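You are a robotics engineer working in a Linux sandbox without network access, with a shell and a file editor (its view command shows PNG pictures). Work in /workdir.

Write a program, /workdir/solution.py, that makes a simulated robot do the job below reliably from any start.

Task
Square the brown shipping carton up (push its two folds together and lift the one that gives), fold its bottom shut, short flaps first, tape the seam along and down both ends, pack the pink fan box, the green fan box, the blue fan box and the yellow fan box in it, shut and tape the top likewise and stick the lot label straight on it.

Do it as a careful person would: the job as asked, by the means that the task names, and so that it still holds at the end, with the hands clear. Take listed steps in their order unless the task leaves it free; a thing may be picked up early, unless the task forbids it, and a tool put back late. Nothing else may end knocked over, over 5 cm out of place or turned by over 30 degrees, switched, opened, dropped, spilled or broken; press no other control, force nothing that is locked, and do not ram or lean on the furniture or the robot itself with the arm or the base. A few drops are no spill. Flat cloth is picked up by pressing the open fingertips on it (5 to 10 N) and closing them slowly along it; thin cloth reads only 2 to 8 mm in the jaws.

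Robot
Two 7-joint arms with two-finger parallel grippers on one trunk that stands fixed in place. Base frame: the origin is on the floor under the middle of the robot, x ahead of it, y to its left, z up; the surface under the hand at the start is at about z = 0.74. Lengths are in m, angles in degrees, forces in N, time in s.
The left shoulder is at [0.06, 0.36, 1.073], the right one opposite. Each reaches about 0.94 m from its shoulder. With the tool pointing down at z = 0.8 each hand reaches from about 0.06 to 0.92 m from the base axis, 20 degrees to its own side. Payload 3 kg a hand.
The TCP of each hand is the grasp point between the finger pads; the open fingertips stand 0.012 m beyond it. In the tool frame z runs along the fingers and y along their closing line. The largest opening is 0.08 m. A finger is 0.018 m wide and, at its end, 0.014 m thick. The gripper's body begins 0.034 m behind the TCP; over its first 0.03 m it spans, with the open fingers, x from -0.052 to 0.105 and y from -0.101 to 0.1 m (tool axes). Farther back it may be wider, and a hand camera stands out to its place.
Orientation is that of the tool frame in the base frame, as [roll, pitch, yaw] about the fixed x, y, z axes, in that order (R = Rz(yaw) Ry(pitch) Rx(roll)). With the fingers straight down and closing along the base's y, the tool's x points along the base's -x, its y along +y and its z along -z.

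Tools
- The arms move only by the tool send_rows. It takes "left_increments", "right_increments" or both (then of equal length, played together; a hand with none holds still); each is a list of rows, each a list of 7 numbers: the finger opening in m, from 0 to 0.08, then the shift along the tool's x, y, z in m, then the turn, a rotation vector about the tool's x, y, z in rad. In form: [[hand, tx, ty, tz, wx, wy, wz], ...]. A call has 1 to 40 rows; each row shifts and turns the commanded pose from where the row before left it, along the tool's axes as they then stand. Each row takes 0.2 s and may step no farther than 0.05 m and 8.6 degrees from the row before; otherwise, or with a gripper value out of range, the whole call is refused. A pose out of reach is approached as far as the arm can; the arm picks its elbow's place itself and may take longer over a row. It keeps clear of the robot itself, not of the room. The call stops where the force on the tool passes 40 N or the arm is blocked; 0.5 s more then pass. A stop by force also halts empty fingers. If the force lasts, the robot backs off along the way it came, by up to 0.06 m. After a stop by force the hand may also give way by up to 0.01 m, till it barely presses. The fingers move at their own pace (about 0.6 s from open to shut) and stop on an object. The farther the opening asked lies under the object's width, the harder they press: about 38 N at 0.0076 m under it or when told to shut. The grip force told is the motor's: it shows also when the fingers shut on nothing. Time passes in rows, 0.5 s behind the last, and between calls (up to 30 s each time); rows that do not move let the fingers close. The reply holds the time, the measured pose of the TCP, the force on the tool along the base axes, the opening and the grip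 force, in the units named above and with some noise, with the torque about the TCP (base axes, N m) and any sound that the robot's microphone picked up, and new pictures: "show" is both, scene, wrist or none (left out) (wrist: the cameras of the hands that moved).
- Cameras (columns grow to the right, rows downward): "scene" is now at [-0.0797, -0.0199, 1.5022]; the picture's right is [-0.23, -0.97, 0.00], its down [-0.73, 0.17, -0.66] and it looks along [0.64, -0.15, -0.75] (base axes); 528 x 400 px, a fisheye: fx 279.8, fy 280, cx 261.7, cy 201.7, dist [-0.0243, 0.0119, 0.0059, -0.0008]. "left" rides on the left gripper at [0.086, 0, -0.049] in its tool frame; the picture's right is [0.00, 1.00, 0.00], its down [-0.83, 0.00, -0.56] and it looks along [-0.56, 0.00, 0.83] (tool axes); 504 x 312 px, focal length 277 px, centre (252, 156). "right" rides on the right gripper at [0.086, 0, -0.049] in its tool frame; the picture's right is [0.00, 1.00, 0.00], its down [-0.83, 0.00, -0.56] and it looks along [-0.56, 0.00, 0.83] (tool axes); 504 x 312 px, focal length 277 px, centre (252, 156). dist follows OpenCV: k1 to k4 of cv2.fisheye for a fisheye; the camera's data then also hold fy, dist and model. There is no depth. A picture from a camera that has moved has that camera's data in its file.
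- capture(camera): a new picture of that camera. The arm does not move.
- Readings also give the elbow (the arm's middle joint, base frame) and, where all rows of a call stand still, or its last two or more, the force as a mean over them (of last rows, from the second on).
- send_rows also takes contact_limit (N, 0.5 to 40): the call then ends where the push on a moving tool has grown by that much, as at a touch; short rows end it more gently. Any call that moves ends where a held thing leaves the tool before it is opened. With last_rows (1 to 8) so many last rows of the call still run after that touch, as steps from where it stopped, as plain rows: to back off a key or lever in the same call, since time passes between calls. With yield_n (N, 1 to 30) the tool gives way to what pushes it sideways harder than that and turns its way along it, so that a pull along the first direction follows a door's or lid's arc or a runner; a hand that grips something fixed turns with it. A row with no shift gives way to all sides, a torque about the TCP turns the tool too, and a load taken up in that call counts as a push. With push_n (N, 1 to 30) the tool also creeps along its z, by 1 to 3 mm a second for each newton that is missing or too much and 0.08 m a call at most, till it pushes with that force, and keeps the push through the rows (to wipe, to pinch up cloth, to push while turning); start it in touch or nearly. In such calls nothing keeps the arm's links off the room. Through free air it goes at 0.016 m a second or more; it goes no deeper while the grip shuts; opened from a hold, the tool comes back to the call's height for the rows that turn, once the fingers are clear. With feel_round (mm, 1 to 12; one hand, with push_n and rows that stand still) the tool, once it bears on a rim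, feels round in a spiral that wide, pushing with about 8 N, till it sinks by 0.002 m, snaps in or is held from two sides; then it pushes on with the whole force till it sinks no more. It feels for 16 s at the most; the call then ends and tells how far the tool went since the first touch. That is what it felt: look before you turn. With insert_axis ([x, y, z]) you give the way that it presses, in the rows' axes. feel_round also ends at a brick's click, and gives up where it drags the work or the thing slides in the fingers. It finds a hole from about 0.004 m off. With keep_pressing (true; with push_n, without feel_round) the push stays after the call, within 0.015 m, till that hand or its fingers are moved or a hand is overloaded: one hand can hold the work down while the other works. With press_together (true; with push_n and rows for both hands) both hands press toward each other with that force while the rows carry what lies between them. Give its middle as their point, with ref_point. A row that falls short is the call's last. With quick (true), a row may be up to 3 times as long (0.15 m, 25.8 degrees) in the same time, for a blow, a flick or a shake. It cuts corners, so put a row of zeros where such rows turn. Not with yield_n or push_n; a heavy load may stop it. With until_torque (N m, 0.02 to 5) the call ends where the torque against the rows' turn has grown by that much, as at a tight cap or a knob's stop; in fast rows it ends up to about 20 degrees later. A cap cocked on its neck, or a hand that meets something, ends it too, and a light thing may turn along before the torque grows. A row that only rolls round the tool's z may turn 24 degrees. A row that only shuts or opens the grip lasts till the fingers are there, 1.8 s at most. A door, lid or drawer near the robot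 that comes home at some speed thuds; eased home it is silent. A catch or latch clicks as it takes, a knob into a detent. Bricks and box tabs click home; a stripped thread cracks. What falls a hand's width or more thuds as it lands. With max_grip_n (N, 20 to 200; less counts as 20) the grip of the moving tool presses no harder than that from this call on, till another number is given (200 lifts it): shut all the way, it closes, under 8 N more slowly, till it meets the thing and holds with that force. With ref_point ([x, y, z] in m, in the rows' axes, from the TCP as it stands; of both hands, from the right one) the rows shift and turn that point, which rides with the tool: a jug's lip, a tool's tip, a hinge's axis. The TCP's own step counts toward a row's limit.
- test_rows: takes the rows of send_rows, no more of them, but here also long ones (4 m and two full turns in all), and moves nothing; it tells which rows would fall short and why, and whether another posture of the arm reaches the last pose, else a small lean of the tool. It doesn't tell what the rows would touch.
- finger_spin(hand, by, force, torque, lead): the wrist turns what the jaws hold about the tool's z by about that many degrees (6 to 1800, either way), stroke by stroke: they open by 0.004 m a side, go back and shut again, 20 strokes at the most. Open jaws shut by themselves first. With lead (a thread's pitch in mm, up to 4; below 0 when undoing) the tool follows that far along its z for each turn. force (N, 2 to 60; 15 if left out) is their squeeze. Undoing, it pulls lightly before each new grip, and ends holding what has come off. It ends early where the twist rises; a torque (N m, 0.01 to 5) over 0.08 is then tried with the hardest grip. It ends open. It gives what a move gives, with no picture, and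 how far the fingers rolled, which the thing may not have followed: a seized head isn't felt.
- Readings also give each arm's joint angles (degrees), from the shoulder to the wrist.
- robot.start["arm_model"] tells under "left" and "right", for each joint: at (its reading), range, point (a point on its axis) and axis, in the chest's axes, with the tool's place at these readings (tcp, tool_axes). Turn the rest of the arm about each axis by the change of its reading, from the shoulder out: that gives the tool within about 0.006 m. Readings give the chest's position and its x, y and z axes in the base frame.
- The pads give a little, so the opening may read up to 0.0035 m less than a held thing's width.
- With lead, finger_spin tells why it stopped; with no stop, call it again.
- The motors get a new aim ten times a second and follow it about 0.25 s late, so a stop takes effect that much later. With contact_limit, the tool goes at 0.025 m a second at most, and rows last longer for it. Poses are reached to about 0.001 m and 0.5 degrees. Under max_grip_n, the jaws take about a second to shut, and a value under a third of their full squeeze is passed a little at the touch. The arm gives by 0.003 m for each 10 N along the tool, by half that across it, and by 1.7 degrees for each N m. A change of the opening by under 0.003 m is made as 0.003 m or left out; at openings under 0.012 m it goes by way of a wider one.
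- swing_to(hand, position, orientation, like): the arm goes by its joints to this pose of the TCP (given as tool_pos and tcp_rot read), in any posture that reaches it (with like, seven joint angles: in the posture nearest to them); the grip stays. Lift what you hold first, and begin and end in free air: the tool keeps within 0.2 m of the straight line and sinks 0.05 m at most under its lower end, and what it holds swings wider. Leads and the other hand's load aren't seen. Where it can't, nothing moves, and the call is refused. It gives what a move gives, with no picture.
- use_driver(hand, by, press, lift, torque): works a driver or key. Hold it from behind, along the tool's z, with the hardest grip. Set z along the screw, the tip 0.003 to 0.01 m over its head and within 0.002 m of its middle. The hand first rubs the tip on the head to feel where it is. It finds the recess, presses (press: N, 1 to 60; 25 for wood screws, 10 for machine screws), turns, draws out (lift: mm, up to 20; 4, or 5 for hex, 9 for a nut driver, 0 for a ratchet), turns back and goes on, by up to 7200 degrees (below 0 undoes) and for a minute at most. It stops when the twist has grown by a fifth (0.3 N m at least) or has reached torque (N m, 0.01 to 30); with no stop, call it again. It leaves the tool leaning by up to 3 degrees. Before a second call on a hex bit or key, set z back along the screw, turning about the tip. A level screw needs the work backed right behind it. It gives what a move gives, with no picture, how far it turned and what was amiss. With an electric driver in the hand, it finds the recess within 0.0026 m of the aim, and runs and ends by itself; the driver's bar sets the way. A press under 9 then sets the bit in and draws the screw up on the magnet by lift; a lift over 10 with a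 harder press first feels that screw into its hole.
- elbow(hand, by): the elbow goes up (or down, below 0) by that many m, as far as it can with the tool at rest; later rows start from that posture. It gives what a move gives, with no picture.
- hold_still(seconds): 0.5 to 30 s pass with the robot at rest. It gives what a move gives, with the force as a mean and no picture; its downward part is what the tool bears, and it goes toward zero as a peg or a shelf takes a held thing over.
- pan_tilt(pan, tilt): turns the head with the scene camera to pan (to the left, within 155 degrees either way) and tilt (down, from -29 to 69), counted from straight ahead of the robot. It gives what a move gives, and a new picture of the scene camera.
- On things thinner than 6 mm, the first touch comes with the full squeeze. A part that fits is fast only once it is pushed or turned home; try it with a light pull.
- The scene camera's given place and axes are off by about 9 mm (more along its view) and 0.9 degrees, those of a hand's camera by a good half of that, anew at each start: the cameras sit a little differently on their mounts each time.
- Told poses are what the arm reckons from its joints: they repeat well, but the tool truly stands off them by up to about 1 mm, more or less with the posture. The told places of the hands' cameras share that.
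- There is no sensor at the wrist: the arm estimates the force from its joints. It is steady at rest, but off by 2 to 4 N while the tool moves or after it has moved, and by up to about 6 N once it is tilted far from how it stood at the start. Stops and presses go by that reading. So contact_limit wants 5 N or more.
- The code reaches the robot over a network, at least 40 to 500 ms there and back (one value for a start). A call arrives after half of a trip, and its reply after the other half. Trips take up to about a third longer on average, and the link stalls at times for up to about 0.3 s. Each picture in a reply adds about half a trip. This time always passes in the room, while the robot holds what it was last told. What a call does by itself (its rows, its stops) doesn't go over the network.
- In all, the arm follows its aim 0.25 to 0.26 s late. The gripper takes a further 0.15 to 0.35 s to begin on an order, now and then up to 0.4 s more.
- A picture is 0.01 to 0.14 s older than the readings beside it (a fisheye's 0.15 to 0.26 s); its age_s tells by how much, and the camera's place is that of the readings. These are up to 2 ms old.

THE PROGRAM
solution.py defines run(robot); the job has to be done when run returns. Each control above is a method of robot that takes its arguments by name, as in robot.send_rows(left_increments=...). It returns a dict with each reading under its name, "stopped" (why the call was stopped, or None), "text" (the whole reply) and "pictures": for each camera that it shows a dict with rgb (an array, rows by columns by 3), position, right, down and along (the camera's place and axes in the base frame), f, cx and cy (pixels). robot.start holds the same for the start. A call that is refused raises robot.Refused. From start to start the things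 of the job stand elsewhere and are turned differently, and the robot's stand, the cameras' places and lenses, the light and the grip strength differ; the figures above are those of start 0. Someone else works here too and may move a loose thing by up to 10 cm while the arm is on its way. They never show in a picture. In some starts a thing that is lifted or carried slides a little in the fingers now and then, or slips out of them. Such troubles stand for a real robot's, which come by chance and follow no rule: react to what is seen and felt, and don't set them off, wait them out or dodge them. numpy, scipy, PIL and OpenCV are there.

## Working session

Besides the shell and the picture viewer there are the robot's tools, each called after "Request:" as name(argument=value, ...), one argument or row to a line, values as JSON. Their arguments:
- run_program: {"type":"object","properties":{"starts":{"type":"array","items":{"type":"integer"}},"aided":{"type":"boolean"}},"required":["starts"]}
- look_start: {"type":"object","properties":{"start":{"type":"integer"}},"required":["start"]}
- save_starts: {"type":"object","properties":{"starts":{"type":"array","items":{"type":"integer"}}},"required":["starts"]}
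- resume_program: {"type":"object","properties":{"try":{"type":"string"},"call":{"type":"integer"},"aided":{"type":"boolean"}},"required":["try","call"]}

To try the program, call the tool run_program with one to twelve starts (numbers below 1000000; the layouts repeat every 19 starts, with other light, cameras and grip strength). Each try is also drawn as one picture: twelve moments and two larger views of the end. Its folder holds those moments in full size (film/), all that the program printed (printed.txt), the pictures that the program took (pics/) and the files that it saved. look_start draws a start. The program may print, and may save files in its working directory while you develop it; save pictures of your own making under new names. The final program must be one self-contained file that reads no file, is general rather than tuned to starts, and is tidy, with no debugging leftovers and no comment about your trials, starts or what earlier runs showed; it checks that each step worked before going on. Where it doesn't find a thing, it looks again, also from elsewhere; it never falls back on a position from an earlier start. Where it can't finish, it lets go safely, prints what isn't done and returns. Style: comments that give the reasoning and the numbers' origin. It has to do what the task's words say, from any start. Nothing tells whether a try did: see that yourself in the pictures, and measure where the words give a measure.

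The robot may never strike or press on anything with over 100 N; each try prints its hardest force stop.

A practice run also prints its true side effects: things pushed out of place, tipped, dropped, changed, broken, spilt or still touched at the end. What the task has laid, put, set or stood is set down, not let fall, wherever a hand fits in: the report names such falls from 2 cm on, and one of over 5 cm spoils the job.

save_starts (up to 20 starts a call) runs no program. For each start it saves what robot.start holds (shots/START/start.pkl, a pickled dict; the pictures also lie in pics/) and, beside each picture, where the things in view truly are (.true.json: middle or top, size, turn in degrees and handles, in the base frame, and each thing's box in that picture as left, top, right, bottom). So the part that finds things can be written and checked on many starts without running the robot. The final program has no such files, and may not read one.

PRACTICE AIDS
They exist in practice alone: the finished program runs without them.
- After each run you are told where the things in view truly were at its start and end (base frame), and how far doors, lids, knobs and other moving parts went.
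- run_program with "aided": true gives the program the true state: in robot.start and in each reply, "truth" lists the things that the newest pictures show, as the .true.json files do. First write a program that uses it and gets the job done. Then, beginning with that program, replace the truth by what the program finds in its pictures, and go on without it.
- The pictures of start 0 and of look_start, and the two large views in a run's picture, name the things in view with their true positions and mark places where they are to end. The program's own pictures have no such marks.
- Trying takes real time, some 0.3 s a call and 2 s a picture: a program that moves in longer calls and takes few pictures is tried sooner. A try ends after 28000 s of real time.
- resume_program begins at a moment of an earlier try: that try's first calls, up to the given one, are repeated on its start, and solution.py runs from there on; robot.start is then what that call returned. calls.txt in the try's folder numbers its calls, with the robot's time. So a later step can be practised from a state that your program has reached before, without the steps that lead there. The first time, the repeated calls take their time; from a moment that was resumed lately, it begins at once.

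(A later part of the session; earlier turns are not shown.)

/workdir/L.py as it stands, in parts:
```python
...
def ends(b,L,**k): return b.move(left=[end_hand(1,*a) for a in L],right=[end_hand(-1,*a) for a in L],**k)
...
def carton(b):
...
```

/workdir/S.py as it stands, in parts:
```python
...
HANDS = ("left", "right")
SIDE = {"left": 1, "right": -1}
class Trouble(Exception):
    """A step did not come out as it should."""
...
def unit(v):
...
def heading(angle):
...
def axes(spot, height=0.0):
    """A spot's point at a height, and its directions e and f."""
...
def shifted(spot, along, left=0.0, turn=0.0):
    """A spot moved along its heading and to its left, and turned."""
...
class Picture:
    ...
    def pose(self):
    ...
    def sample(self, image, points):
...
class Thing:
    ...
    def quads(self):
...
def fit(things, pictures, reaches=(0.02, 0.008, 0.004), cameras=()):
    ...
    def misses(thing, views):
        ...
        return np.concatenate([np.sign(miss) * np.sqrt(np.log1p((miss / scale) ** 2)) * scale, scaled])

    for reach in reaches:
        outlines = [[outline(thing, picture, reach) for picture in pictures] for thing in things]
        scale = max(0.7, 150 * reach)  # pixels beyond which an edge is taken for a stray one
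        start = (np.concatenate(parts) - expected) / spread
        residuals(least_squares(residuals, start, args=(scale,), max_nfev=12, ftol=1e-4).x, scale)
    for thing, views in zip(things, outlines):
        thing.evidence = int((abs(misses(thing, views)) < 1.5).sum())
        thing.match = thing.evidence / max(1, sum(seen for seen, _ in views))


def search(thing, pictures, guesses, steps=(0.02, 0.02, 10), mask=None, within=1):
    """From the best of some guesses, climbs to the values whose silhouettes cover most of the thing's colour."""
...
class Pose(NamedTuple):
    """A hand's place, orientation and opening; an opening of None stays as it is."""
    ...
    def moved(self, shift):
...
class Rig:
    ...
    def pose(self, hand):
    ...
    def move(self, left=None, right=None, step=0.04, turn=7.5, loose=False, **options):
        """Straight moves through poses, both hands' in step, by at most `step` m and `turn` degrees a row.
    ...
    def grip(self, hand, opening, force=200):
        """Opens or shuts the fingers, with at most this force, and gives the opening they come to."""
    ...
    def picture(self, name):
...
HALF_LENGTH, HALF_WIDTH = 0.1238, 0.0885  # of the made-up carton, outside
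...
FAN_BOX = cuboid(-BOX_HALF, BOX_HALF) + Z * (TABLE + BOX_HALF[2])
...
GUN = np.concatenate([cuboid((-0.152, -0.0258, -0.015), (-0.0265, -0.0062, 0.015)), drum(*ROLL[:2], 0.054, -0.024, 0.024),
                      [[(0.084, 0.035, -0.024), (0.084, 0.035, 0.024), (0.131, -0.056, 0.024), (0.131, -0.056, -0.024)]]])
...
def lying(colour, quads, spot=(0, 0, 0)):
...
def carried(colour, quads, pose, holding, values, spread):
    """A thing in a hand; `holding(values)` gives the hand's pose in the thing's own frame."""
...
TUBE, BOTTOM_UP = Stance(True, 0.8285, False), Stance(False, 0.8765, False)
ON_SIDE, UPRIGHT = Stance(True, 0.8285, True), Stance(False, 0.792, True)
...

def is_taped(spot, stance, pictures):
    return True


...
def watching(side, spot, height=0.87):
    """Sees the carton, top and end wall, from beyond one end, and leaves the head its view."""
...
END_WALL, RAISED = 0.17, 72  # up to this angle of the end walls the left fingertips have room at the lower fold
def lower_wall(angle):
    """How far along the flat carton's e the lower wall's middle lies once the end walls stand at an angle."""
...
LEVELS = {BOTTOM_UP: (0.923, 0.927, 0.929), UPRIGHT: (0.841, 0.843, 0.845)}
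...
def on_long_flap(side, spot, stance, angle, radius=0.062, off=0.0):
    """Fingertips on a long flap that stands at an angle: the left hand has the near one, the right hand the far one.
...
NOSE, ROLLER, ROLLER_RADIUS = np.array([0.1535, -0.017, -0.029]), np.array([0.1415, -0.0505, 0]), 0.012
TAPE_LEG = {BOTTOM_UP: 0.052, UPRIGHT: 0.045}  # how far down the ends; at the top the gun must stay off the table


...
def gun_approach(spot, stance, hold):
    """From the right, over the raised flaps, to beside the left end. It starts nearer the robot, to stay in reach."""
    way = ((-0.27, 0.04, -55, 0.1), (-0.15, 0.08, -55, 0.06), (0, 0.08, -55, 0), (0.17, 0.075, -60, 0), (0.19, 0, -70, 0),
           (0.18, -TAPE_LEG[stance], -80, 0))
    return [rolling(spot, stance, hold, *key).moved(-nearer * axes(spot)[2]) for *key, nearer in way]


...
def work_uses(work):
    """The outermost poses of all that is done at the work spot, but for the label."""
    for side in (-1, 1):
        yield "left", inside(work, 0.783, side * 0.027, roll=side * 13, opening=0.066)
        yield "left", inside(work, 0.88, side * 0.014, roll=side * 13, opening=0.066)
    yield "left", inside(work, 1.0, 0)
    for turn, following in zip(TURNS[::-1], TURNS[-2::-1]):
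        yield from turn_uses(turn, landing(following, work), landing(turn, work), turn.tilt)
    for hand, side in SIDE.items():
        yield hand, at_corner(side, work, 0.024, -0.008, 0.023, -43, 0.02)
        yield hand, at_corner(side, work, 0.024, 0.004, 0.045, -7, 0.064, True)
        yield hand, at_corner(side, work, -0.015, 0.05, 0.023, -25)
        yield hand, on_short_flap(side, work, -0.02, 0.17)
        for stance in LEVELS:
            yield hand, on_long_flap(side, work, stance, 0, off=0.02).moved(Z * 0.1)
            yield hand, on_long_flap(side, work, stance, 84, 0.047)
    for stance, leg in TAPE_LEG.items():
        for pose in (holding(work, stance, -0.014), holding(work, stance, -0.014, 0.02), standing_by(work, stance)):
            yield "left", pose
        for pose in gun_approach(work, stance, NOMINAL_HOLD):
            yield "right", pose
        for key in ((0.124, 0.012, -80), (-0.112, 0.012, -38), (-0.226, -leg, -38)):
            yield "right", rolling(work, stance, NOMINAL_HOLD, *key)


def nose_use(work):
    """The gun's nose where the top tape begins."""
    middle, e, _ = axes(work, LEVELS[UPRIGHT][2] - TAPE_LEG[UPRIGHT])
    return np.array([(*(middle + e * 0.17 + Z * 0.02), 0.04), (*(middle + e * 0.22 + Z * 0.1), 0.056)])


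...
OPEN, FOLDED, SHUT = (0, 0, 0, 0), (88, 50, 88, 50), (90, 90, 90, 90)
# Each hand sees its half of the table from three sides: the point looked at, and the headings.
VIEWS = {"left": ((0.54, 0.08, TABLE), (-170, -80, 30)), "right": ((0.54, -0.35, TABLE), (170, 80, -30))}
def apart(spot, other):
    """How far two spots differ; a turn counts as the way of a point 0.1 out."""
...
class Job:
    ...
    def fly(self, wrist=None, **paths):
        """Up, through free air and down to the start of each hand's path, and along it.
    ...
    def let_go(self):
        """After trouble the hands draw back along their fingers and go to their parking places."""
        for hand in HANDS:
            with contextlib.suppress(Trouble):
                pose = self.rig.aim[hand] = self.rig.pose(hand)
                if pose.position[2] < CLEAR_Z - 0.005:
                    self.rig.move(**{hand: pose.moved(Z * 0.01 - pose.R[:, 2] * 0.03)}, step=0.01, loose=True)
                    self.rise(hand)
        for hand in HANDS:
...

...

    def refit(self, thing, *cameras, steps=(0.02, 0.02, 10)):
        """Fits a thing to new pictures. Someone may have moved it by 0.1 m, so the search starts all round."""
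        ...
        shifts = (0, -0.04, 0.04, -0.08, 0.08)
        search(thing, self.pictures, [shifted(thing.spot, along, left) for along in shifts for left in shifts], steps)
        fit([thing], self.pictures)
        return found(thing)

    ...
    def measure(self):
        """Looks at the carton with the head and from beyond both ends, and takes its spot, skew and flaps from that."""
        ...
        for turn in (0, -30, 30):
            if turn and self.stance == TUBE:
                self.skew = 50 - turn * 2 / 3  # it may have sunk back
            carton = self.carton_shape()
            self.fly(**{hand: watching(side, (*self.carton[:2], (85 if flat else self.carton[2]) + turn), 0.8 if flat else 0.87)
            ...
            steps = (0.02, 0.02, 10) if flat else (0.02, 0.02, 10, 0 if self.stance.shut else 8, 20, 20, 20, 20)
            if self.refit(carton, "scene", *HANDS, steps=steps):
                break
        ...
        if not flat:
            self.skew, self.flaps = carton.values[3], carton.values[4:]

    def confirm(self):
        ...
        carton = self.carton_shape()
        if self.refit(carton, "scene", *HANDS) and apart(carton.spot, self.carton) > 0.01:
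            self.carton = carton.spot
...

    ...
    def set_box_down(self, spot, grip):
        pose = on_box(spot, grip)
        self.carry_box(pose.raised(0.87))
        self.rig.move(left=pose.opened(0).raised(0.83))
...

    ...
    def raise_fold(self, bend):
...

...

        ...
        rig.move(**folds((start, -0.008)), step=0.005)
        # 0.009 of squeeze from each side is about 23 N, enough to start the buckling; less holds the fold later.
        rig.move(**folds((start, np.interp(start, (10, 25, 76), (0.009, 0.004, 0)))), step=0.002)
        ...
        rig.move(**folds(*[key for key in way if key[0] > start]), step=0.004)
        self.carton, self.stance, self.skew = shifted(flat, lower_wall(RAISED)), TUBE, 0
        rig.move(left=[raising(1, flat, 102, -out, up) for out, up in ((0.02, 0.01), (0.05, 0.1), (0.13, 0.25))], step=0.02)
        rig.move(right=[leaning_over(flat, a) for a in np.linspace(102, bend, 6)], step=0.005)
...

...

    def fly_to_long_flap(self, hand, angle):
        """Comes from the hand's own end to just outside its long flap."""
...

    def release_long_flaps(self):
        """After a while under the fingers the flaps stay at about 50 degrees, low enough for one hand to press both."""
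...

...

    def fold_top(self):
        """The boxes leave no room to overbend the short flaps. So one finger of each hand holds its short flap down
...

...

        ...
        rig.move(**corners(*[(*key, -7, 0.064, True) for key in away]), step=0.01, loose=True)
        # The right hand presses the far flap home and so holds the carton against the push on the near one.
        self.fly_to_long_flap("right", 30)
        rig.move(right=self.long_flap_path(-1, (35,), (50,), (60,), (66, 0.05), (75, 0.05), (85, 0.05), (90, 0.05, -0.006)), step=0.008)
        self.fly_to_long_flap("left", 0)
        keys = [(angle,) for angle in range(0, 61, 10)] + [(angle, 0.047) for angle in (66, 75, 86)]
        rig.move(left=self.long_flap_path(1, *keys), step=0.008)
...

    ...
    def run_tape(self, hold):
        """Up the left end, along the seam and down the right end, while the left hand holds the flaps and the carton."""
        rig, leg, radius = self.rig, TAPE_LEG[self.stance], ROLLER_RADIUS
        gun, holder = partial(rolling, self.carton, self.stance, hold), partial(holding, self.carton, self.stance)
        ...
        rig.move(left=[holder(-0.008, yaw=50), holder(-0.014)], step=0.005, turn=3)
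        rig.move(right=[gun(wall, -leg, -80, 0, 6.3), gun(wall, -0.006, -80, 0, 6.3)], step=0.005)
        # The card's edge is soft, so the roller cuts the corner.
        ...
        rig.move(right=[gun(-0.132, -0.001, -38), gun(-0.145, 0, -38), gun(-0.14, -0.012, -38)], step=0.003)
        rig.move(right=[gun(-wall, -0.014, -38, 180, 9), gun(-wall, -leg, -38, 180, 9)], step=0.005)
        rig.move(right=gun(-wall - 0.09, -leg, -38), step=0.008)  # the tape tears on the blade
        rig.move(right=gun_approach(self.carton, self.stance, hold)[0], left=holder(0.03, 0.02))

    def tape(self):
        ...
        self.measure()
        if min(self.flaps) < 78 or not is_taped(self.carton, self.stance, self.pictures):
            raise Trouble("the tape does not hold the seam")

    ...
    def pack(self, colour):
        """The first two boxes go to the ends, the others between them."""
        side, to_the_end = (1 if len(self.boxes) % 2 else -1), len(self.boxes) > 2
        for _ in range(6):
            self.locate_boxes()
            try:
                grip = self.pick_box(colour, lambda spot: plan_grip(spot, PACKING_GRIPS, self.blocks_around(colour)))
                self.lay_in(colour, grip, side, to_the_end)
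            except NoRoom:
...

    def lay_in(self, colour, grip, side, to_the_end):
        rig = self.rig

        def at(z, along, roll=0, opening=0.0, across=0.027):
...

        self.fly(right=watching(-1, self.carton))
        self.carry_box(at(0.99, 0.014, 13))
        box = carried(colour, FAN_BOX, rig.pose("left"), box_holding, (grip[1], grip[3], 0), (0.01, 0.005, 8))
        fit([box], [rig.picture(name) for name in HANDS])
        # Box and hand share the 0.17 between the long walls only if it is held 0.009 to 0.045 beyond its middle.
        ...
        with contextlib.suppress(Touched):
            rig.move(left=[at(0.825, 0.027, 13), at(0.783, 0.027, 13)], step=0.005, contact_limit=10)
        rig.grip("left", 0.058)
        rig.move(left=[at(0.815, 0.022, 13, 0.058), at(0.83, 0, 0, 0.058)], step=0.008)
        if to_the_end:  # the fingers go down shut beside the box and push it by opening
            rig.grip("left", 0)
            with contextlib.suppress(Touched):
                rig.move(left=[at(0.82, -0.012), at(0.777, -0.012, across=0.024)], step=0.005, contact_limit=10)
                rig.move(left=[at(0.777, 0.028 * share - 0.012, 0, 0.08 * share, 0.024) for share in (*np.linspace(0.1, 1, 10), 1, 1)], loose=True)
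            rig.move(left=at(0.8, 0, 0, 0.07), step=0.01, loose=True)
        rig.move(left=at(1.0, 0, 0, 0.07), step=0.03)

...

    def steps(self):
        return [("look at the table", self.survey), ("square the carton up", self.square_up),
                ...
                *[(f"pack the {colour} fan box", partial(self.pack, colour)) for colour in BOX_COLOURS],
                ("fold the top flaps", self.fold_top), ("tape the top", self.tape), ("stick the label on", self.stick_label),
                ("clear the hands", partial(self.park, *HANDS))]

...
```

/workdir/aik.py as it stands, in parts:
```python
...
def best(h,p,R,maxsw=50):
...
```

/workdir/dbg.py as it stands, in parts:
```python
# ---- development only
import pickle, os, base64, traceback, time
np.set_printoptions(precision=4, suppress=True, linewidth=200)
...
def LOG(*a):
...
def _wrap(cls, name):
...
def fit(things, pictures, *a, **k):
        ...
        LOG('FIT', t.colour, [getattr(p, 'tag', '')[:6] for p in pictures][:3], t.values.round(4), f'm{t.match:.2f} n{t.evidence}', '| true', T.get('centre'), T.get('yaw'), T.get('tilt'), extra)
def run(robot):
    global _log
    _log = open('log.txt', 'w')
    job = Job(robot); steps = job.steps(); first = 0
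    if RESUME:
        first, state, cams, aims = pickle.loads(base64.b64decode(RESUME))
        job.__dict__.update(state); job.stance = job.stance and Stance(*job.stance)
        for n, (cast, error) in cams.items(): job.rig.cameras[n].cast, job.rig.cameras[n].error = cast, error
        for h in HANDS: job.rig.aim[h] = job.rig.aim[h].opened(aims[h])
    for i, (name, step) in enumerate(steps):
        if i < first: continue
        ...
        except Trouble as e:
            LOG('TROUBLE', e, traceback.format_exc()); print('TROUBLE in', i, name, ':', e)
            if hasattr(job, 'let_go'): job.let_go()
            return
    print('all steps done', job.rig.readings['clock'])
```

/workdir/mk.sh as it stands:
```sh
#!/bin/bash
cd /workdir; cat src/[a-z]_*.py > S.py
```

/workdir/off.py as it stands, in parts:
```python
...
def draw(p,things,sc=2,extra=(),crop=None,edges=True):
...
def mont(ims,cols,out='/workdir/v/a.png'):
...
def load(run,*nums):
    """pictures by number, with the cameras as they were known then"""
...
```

```bash
cd /workdir && cat > k31.py <<'EOF'
from off import *
ims=[]
p=load('067_start4',25)[0]; b=lying('pink',FAN_BOX,(0.478,0.231,0)); fit([b],[p]); ims.append(draw(p,[b],1.3))
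p=load('067_start4',4)[0]; g=carried('gun',GUN,Pose(*p.k['pose']['right']),gun_holding,(67.3,-0.1346,0.0018),(6,.006,.004)); fit([g],[p],(0.003,)); ims.append(draw(p,[g],2.6,crop=(130,60,382,216)))
P=load('067_start4',35,36); b=carried('green',FAN_BOX,Pose(*P[0].k['pose']['left']),box_holding,(0.018,0.771,0),(0.01,0.005,8)); fit([b],P); ims+=[draw(p,[b],1.3) for p in P]
mont(ims,2)
EOF
python k31.py
```

```text
(no output)
```

View /workdir/v/a.png

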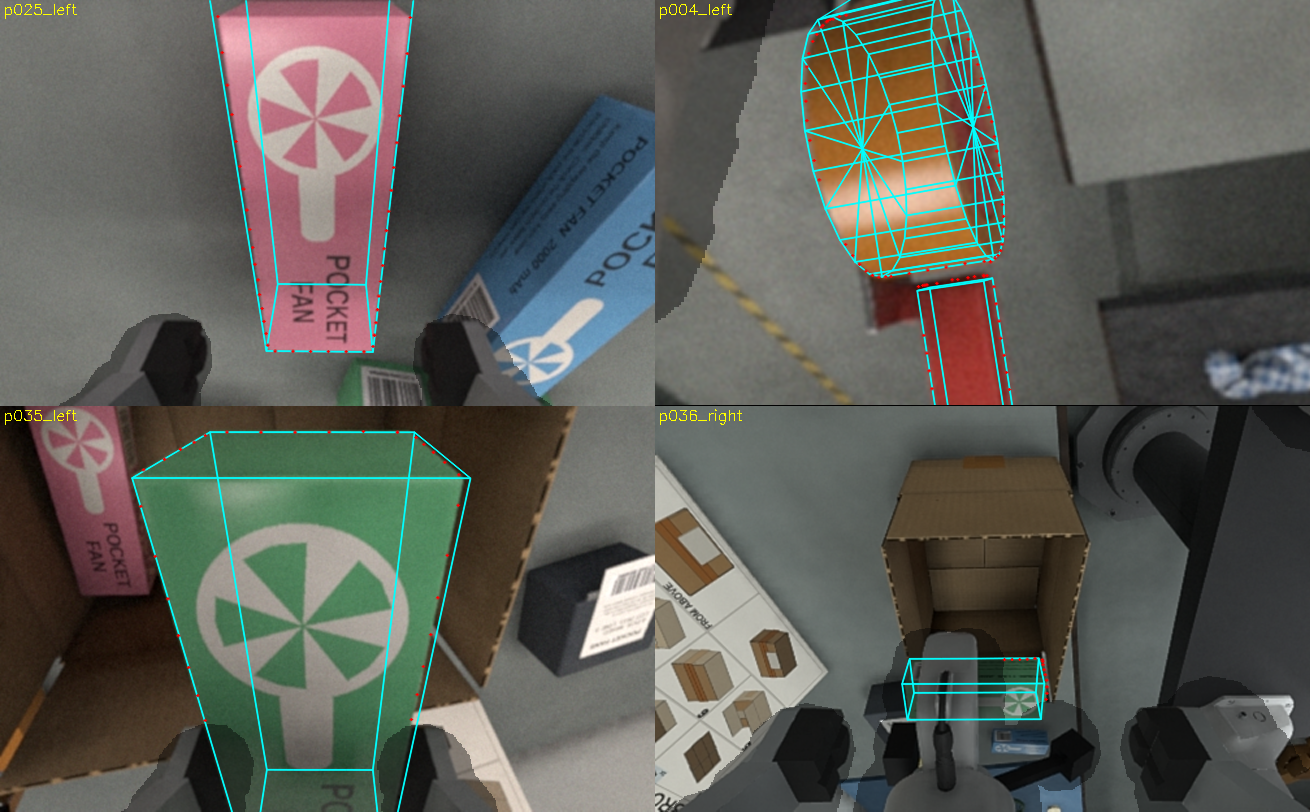

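```bash
cd /workdir && cat > k31.py <<'EOF'
from off import *
P=load('067_start4',6,7,8); spot=np.array([0.4824,-0.1999,80.36])
ims=[draw(P[0],[],4,crop=(200,130,360,260)),draw(P[1],[],2,crop=(100,20,420,280)),draw(P[2],[],2,crop=(100,20,420,280))]
mont(ims,3)
mid,e,f=axes(spot,0.929)
for p in P:
    sat=np.abs(p.chroma)/p.bright
    ac=np.arange(-0.06,0.061,0.01)
    print(p.tag)
    for al in (-0.11,-0.05,0,0.05,0.11): print('  top',al,p.sample(sat,mid+e*al+f*ac[:,None]).round(2))
    for s in (1,-1):
        if (p.data['position']-mid)@e*s>0.15:
            for d in (0.01,0.02,0.03,0.04,0.05,0.06): print('  end',s,d,p.sample(sat,mid+e*s*0.1238-Z*d+f*ac[:,None]).round(2))
EOF
python k31.py
```

```text
p006_scene
  top -0.11 [0.45 0.45 0.45 0.56 0.92 1.02 1.01 1.01 0.76 0.51 0.48 0.48 0.48]
  top -0.05 [0.49 0.49 0.49 0.57 0.91 1.   1.03 1.03 0.82 0.54 0.5  0.5  0.51]
  top 0 [0.48 0.48 0.48 0.57 0.92 1.02 1.02 1.04 0.84 0.53 0.48 0.49 0.5 ]
  top 0.05 [0.48 0.48 0.49 0.56 0.93 1.02 1.02 1.04 0.82 0.52 0.48 0.48 0.48]
  top 0.11 [0.48 0.49 0.49 0.55 0.89 1.02 1.02 1.03 0.85 0.53 0.47 0.47 0.47]
p007_left
  top -0.11 [0.36 0.35 0.35 0.38 1.05 1.06 1.07 1.01 0.95 0.53 0.52 0.49 0.43]
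  top -0.05 [0.49 0.49 0.47 0.5  1.02 1.06 1.05 1.04 0.95 0.51 0.5  0.51 0.51]
  top 0 [0.49 0.5  0.51 0.47 1.01 1.04 1.01 1.01 0.9  0.48 0.51 0.49 0.49]
  top 0.05 [0.47 0.49 0.48 0.51 0.98 1.01 0.97 0.95 0.87 0.49 0.48 0.48 0.49]
  top 0.11 [0.47 0.48 0.48 0.48 0.88 0.91 0.87 0.85 0.79 0.48 0.48 0.49 0.49]
  end 1 0.01 [0.49 0.52 0.49 0.51 0.92 0.95 0.99 0.94 0.9  0.5  0.5  0.5  0.49]
  end 1 0.02 [0.52 0.52 0.47 0.49 0.89 0.94 0.94 0.94 0.93 0.51 0.47 0.51 0.5 ]
  end 1 0.03 [0.49 0.51 0.51 0.51 0.92 0.95 0.92 0.9  0.92 0.5  0.49 0.52 0.5 ]
  end 1 0.04 [0.48 0.49 0.52 0.49 0.9  0.89 0.91 0.91 0.92 0.53 0.5  0.51 0.51]
  end 1 0.05 [0.47 0.5  0.51 0.52 0.85 0.9  0.91 0.94 0.88 0.5  0.49 0.49 0.51]
  end 1 0.06 [0.5  0.49 0.5  0.53 0.72 0.76 0.73 0.69 0.7  0.5  0.51 0.51 0.52]
p008_right
  top -0.11 [0.47 0.48 0.47 0.48 0.85 0.79 0.74 0.7  0.64 0.5  0.5  0.5  0.5 ]
  top -0.05 [0.48 0.48 0.48 0.48 0.84 0.88 0.92 0.96 0.84 0.51 0.51 0.51 0.51]
  top 0 [0.49 0.49 0.49 0.49 0.58 0.59 0.65 0.73 0.74 0.5  0.49 0.49 0.5 ]
  top 0.05 [0.49 0.49 0.48 0.49 0.51 0.52 0.55 0.61 0.7  0.49 0.49 0.49 0.49]
  top 0.11 [0.46 0.46 0.46 0.46 0.47 0.54 0.59 0.66 0.74 0.39 0.39 0.4  0.4 ]
  end -1 0.01 [0.48 0.49 0.48 0.48 0.92 0.93 0.95 0.95 0.95 0.5  0.5  0.51 0.5 ]
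  end -1 0.02 [0.5  0.5  0.51 0.5  0.94 0.93 0.95 0.96 0.96 0.52 0.52 0.51 0.52]
  end -1 0.03 [0.5  0.51 0.5  0.5  0.93 0.92 0.92 0.95 0.93 0.52 0.52 0.53 0.52]
  end -1 0.04 [0.5  0.51 0.51 0.51 0.7  0.75 0.78 0.8  0.81 0.52 0.52 0.53 0.53]
  end -1 0.05 [0.49 0.5  0.5  0.5  0.5  0.51 0.51 0.51 0.51 0.51 0.51 0.52 0.51]
  end -1 0.06 [0.5  0.51 0.5  0.51 0.51 0.52 0.52 0.52 0.52 0.51 0.52 0.52 0.52]
```

View /workdir/v/a.png

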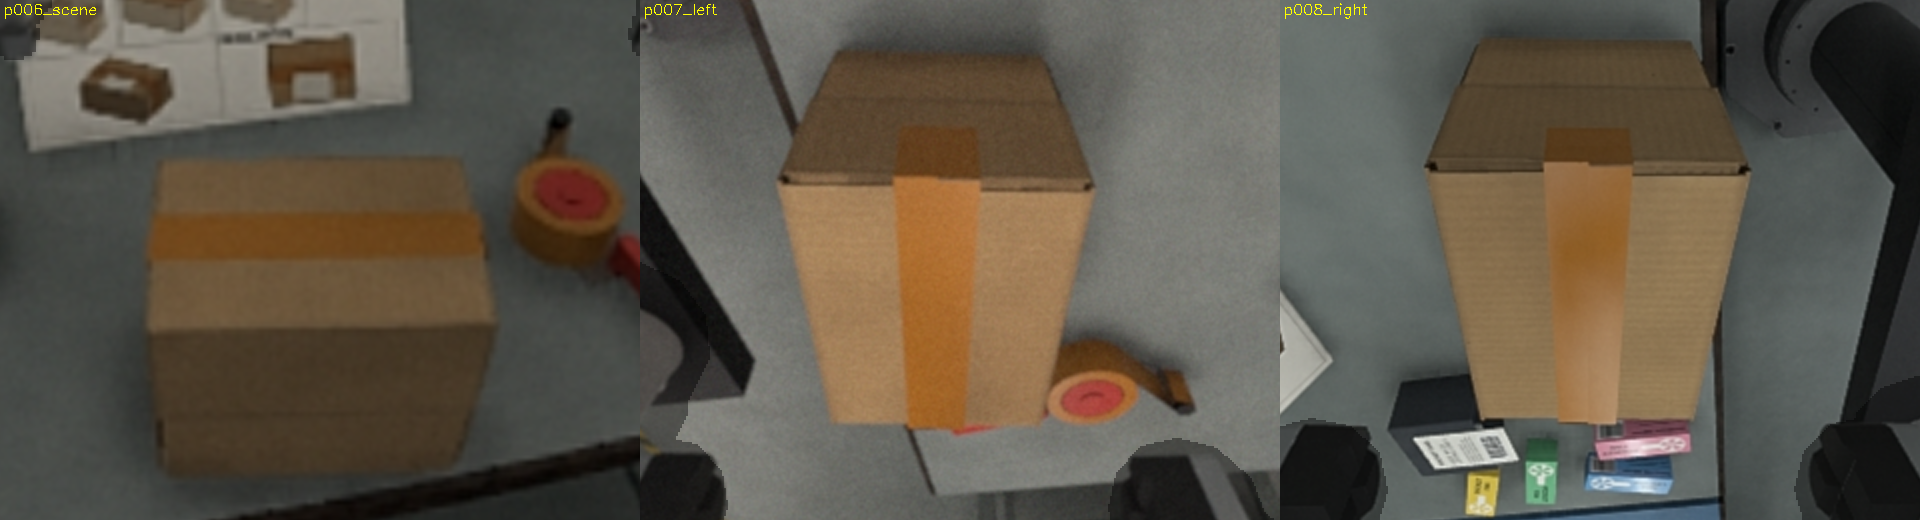

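```bash
cd /workdir && python - <<'EOF'
def sub(p,*pairs):
    p='src/'+p+'.py'; s=open(p).read()
    for a,b in zip(pairs[::2],pairs[1::2]):
        assert s.count(a)>=1,(p,a); s=s.replace(a,b)
    open(p,'w').write(s)
def cut(p,a,b,new):
    p='src/'+p+'.py'; s=open(p).read(); i=s.index(a); j=s.index(b,i) if b else len(s)
    open(p,'w').write(s[:i]+new+s[j:])
open('ed.py','w').write('''def sub(p,*pairs):
    p='/workdir/src/'+p+'.py'; s=open(p).read()
    for a,b in zip(pairs[::2],pairs[1::2]):
        assert s.count(a)>=1,(p,a); s=s.replace(a,b)
    open(p,'w').write(s)
def cut(p,a,b,new):
    p='/workdir/src/'+p+'.py'; s=open(p).read(); i=s.index(a); j=s.index(b,i) if b else len(s)
    open(p,'w').write(s[:i]+new+s[j:])
''')
sub('b_vision','''        thing.evidence = int((abs(misses(thing, views)) < 1.5).sum())
''','''        # An edge counts within 1.7 pixels, or within 0.0015 m from close up.
        sharpness = max(picture.data["f"] / np.linalg.norm(thing.quads().mean((0, 1)) - picture.data["position"]) for picture in pictures)
        thing.evidence = int((abs(misses(thing, views)) < max(1.7, 0.0015 * sharpness)).sum())
''')
cut('d_things','def is_taped(',None,'''def is_taped(spot, top, pictures):
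    """Whether tape lies along the seam and 0.03 down both ends. Its colour is 1.9 times as saturated as the card's.

    A highlight can bleach it in one picture, so each place counts with the picture that shows it best.
    """
    middle, e, f = axes(spot, top)
    places = [(middle + e * along, Z) for along in np.linspace(-0.11, 0.11, 9)]
    places += [(middle + side * e * HALF_LENGTH - Z * depth, side * e) for side in (1, -1) for depth in (0.012, 0.03)]

    def contrast(point, normal, picture):
        points = point + f * np.array([[-0.008], [0.008], [-0.055], [0.055]])
        if unit(picture.data["position"] - point) @ normal < 0.2 or picture.sample(picture.clear, points).min() < 1:
            return 0
        saturation = picture.sample(abs(picture.chroma) / (picture.bright + 1), points)
        return saturation[:2].min() / saturation[2:].mean()

    return all(max(contrast(*where, picture) for picture in pictures) > 1.3 for where in places)
''')
sub('e_poses','''TAPE_LEG = {BOTTOM_UP: 0.052, UPRIGHT: 0.045}  # how far down the ends; at the top the gun must stay off the table
''','''LEFT_LEG, RIGHT_LEG = 0.045, 0.065  # with the roller so far down the ends, the tape runs about 0.05 down each
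''','(0.18, -TAPE_LEG[stance], -80, 0)','(0.18, -LEFT_LEG, -80, 0)')
sub('f_plan','for stance, leg in TAPE_LEG.items():','for stance in LEVELS:','(-0.226, -leg, -38)','(-0.226, -RIGHT_LEG, -38)','TAPE_LEG[UPRIGHT]','LEFT_LEG')
sub('g_job','rig, leg, radius = self.rig, TAPE_LEG[self.stance], ROLLER_RADIUS','rig, radius = self.rig, ROLLER_RADIUS',
 'gun(wall, -leg, -80, 0, 6.3)','gun(wall, -LEFT_LEG, -80, 0, 6.3)','gun(-wall, -leg, -38, 180, 9)','gun(-wall, -RIGHT_LEG, -38, 180, 9)','gun(-wall - 0.09, -leg, -38)','gun(-wall - 0.09, -RIGHT_LEG, -38)',
 'is_taped(self.carton, self.stance, self.pictures)','is_taped(self.carton, LEVELS[self.stance][2], self.pictures)',
 'apart(carton.spot, self.carton) > 0.01:','apart(carton.spot, self.carton) > 0.015:',
 'carton.values[3], carton.values[4:]','carton.values[3], np.minimum(carton.values[4:], 90)',
 '''            if turn and self.stance == TUBE:
                self.skew = 50 - turn * 2 / 3  # it may have sunk back
''','',
 '''    def refit(self, thing, *cameras, steps=(0.02, 0.02, 10)):''','''    def refit(self, thing, *cameras, steps=(0.02, 0.02, 10), variants=((),)):''',
 '''        search(thing, self.pictures, [shifted(thing.spot, along, left) for along in shifts for left in shifts], steps)
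''','''        guesses = [(*shifted(thing.spot, along, left), *more) for along in shifts for left in shifts for more in variants]
        search(thing, self.pictures, guesses, steps)
''',
 '''            if self.refit(carton, "scene", *HANDS, steps=steps):''','''            skews = [(skew,) for skew in (0, 25, 50, 70, 85)] if self.stance == TUBE else [()]  # it may have sunk back
            if self.refit(carton, "scene", *HANDS, steps=steps, variants=skews):''',
 '''        # 0.009 of squeeze''','''        self.carton, self.stance, self.skew = shifted(flat, lower_wall(RAISED)), TUBE, 0
        # 0.009 of squeeze''',
 '''        self.carton, self.stance, self.skew = shifted(flat, lower_wall(RAISED)), TUBE, 0
        rig.move(left=[raising''','''        rig.move(left=[raising''')
cut('g_job','    def fly_to_long_flap(','    def release_long_flaps','''    def fly_over_long_flaps(self, angles):
        """Each hand comes from its own end to above its long flap, which stands at an angle."""
        poses = {hand: on_long_flap(SIDE[hand], self.carton, self.stance, angle, off=0.02) for hand, angle in zip(HANDS, angles)}
        self.fly(**{hand: pose.moved(Z * 0.16 + heading(self.carton[2]) * 0.12 * SIDE[hand]) for hand, pose in poses.items()})
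        return {hand: [pose.moved(Z * 0.1), pose] for hand, pose in poses.items()}

''')
sub('g_job','''        for hand in HANDS:
            self.fly_to_long_flap(hand, 0)
''','''        self.rig.move(**self.fly_over_long_flaps((0, 0)))
''','''    def fold_top(self):''','''    def fold_short_top_flaps(self):''',
'''        # The right hand presses the far flap home and so holds the carton against the push on the near one.
        self.fly_to_long_flap("right", 30)
''','''        self.flaps = (88, 0, 88, 49)
        self.measure()
        if min(self.flaps[::2]) < 60 or self.flaps[3] < 35:
            raise Trouble("the short flaps have not stayed down")

    def fold_long_top_flaps(self):
        """The right hand presses the far flap home and so holds the carton against the push on the near one."""
        rig, descents = self.rig, self.fly_over_long_flaps((0, 30))
        rig.move(right=descents["right"])
''','''        self.fly_to_long_flap("left", 0)
''','''        rig.move(left=descents["left"])
''','''("fold the top flaps", self.fold_top), ''','''("fold the short top flaps", self.fold_short_top_flaps), ("fold the long top flaps", self.fold_long_top_flaps),
                ''')
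sub('g_job','''        """The first two boxes go to the ends, the others between them."""
        side, to_the_end = (1 if len(self.boxes) % 2 else -1), len(self.boxes) > 2
''','''        """The first two boxes go to the ends, the others between them."""
        if colour not in self.boxes:
            return
''','self.lay_in(colour, grip, side, to_the_end)','self.lay_in(colour, grip, *PLACES[-len(self.boxes)])',
'def lay_in(self, colour, grip, side, to_the_end):','def lay_in(self, colour, grip, side, along, pushed_to):',
'''        self.fly(right=watching(-1, self.carton))
        self.carry_box''','''        self.carry_box''','fit([box], [rig.picture(name) for name in HANDS])','fit([box], [rig.picture("left")])',
'[at(0.825, 0.027, 13), at(0.783, 0.027, 13)]','[at(0.825, along, 13), at(0.783, along, 13)]','at(0.815, 0.022, 13, 0.058)','at(0.815, along - 0.005, 13, 0.058)',
'''        if to_the_end:  # the fingers go down shut beside the box and push it by opening
            rig.grip("left", 0)
''','''        if pushed_to:  # the fingers go down shut beside the box and push it by opening
            opening = min(0.08, 2 * pushed_to)
            shift = pushed_to - 0.002 - opening / 2
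            rig.grip("left", 0)
''','at(0.777, 0.028 * share - 0.012, 0, 0.08 * share, 0.024)','at(0.777, shift * share - 0.012, 0, opening * share, 0.024)',
'''            rig.move(left=at(0.8, 0, 0, 0.07), step=0.01, loose=True)
        rig.move(left=at(1.0, 0, 0, 0.07), step=0.03)''','''            rig.move(left=at(0.8, shift - 0.018, 0, opening - 0.01), step=0.01, loose=True)
        rig.move(left=at(1.0, 0, 0, None), step=0.03)''',
'''# Each hand sees its half''','''# For each box in turn: the end it goes to, where it is set down, and where its inner side is then pushed to.
PLACES = ((-1, 0.027, 0.07), (1, 0.027, 0.07), (-1, 0.027, 0.024), (1, 0.022, None))
# Each hand sees its half''')
cut('g_job','def run(robot):',None,'''def run(robot):
    job = Job(robot)
    steps = job.steps()
    for i, (_, step) in enumerate(steps):
        try:
            job.attempt(step)
        except Trouble as trouble:
            print(f"Stopped because {trouble}. Not done: " + "; ".join(name for name, _ in steps[i:]) + ".")
            return
''')
sub('g_job','''    def steps(self):''','''    def attempt(self, step):
        """Does a step; after trouble the hands let go, the carton is looked at anew and the step is begun again."""
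        for tries_left in (3, 2, 1, 0):
            try:
                if tries_left < 3 and self.carton is not None:
                    self.measure()
                return step()
            except (Trouble, self.rig.robot.Refused) as trouble:
                self.let_go()
                if not tries_left:
                    raise Trouble(trouble) from None
                print(f"Trying again because {trouble}.")

    def steps(self):''')
p='dbg.py'; s=open(p).read()
s=s.replace("def run(robot):","""@_wrap(Job, 'let_go')
def _(orig, self):
    LOG('LETGO', traceback.format_exc().strip().splitlines()[-1][-200:], [f'{f.name}:{f.lineno}' for f in traceback.extract_tb(sys.exc_info()[2])][1:4]); orig(self)
def run(robot):""").replace("import pickle, os,","import sys, pickle, os,")
s=s.replace("""            LOG('TROUBLE', e, traceback.format_exc()); print('TROUBLE in', i, name, ':', e)
            if hasattr(job, 'let_go'): job.let_go()
""","""            LOG('TROUBLE', e); print('TROUBLE in', i, name, ':', e)
""")
open(p,'w').write(s)
EOF
./dev.py 99; cat > k31.py <<'EOF'
from off import *
P=load('067_start4',6,7,8); spot=np.array([0.4824,-0.1999,80.36]); print(is_taped(spot,0.929,P), is_taped(spot+[0.03,0,0],0.929,P))
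EOF
python k31.py
```

```text
True False
```

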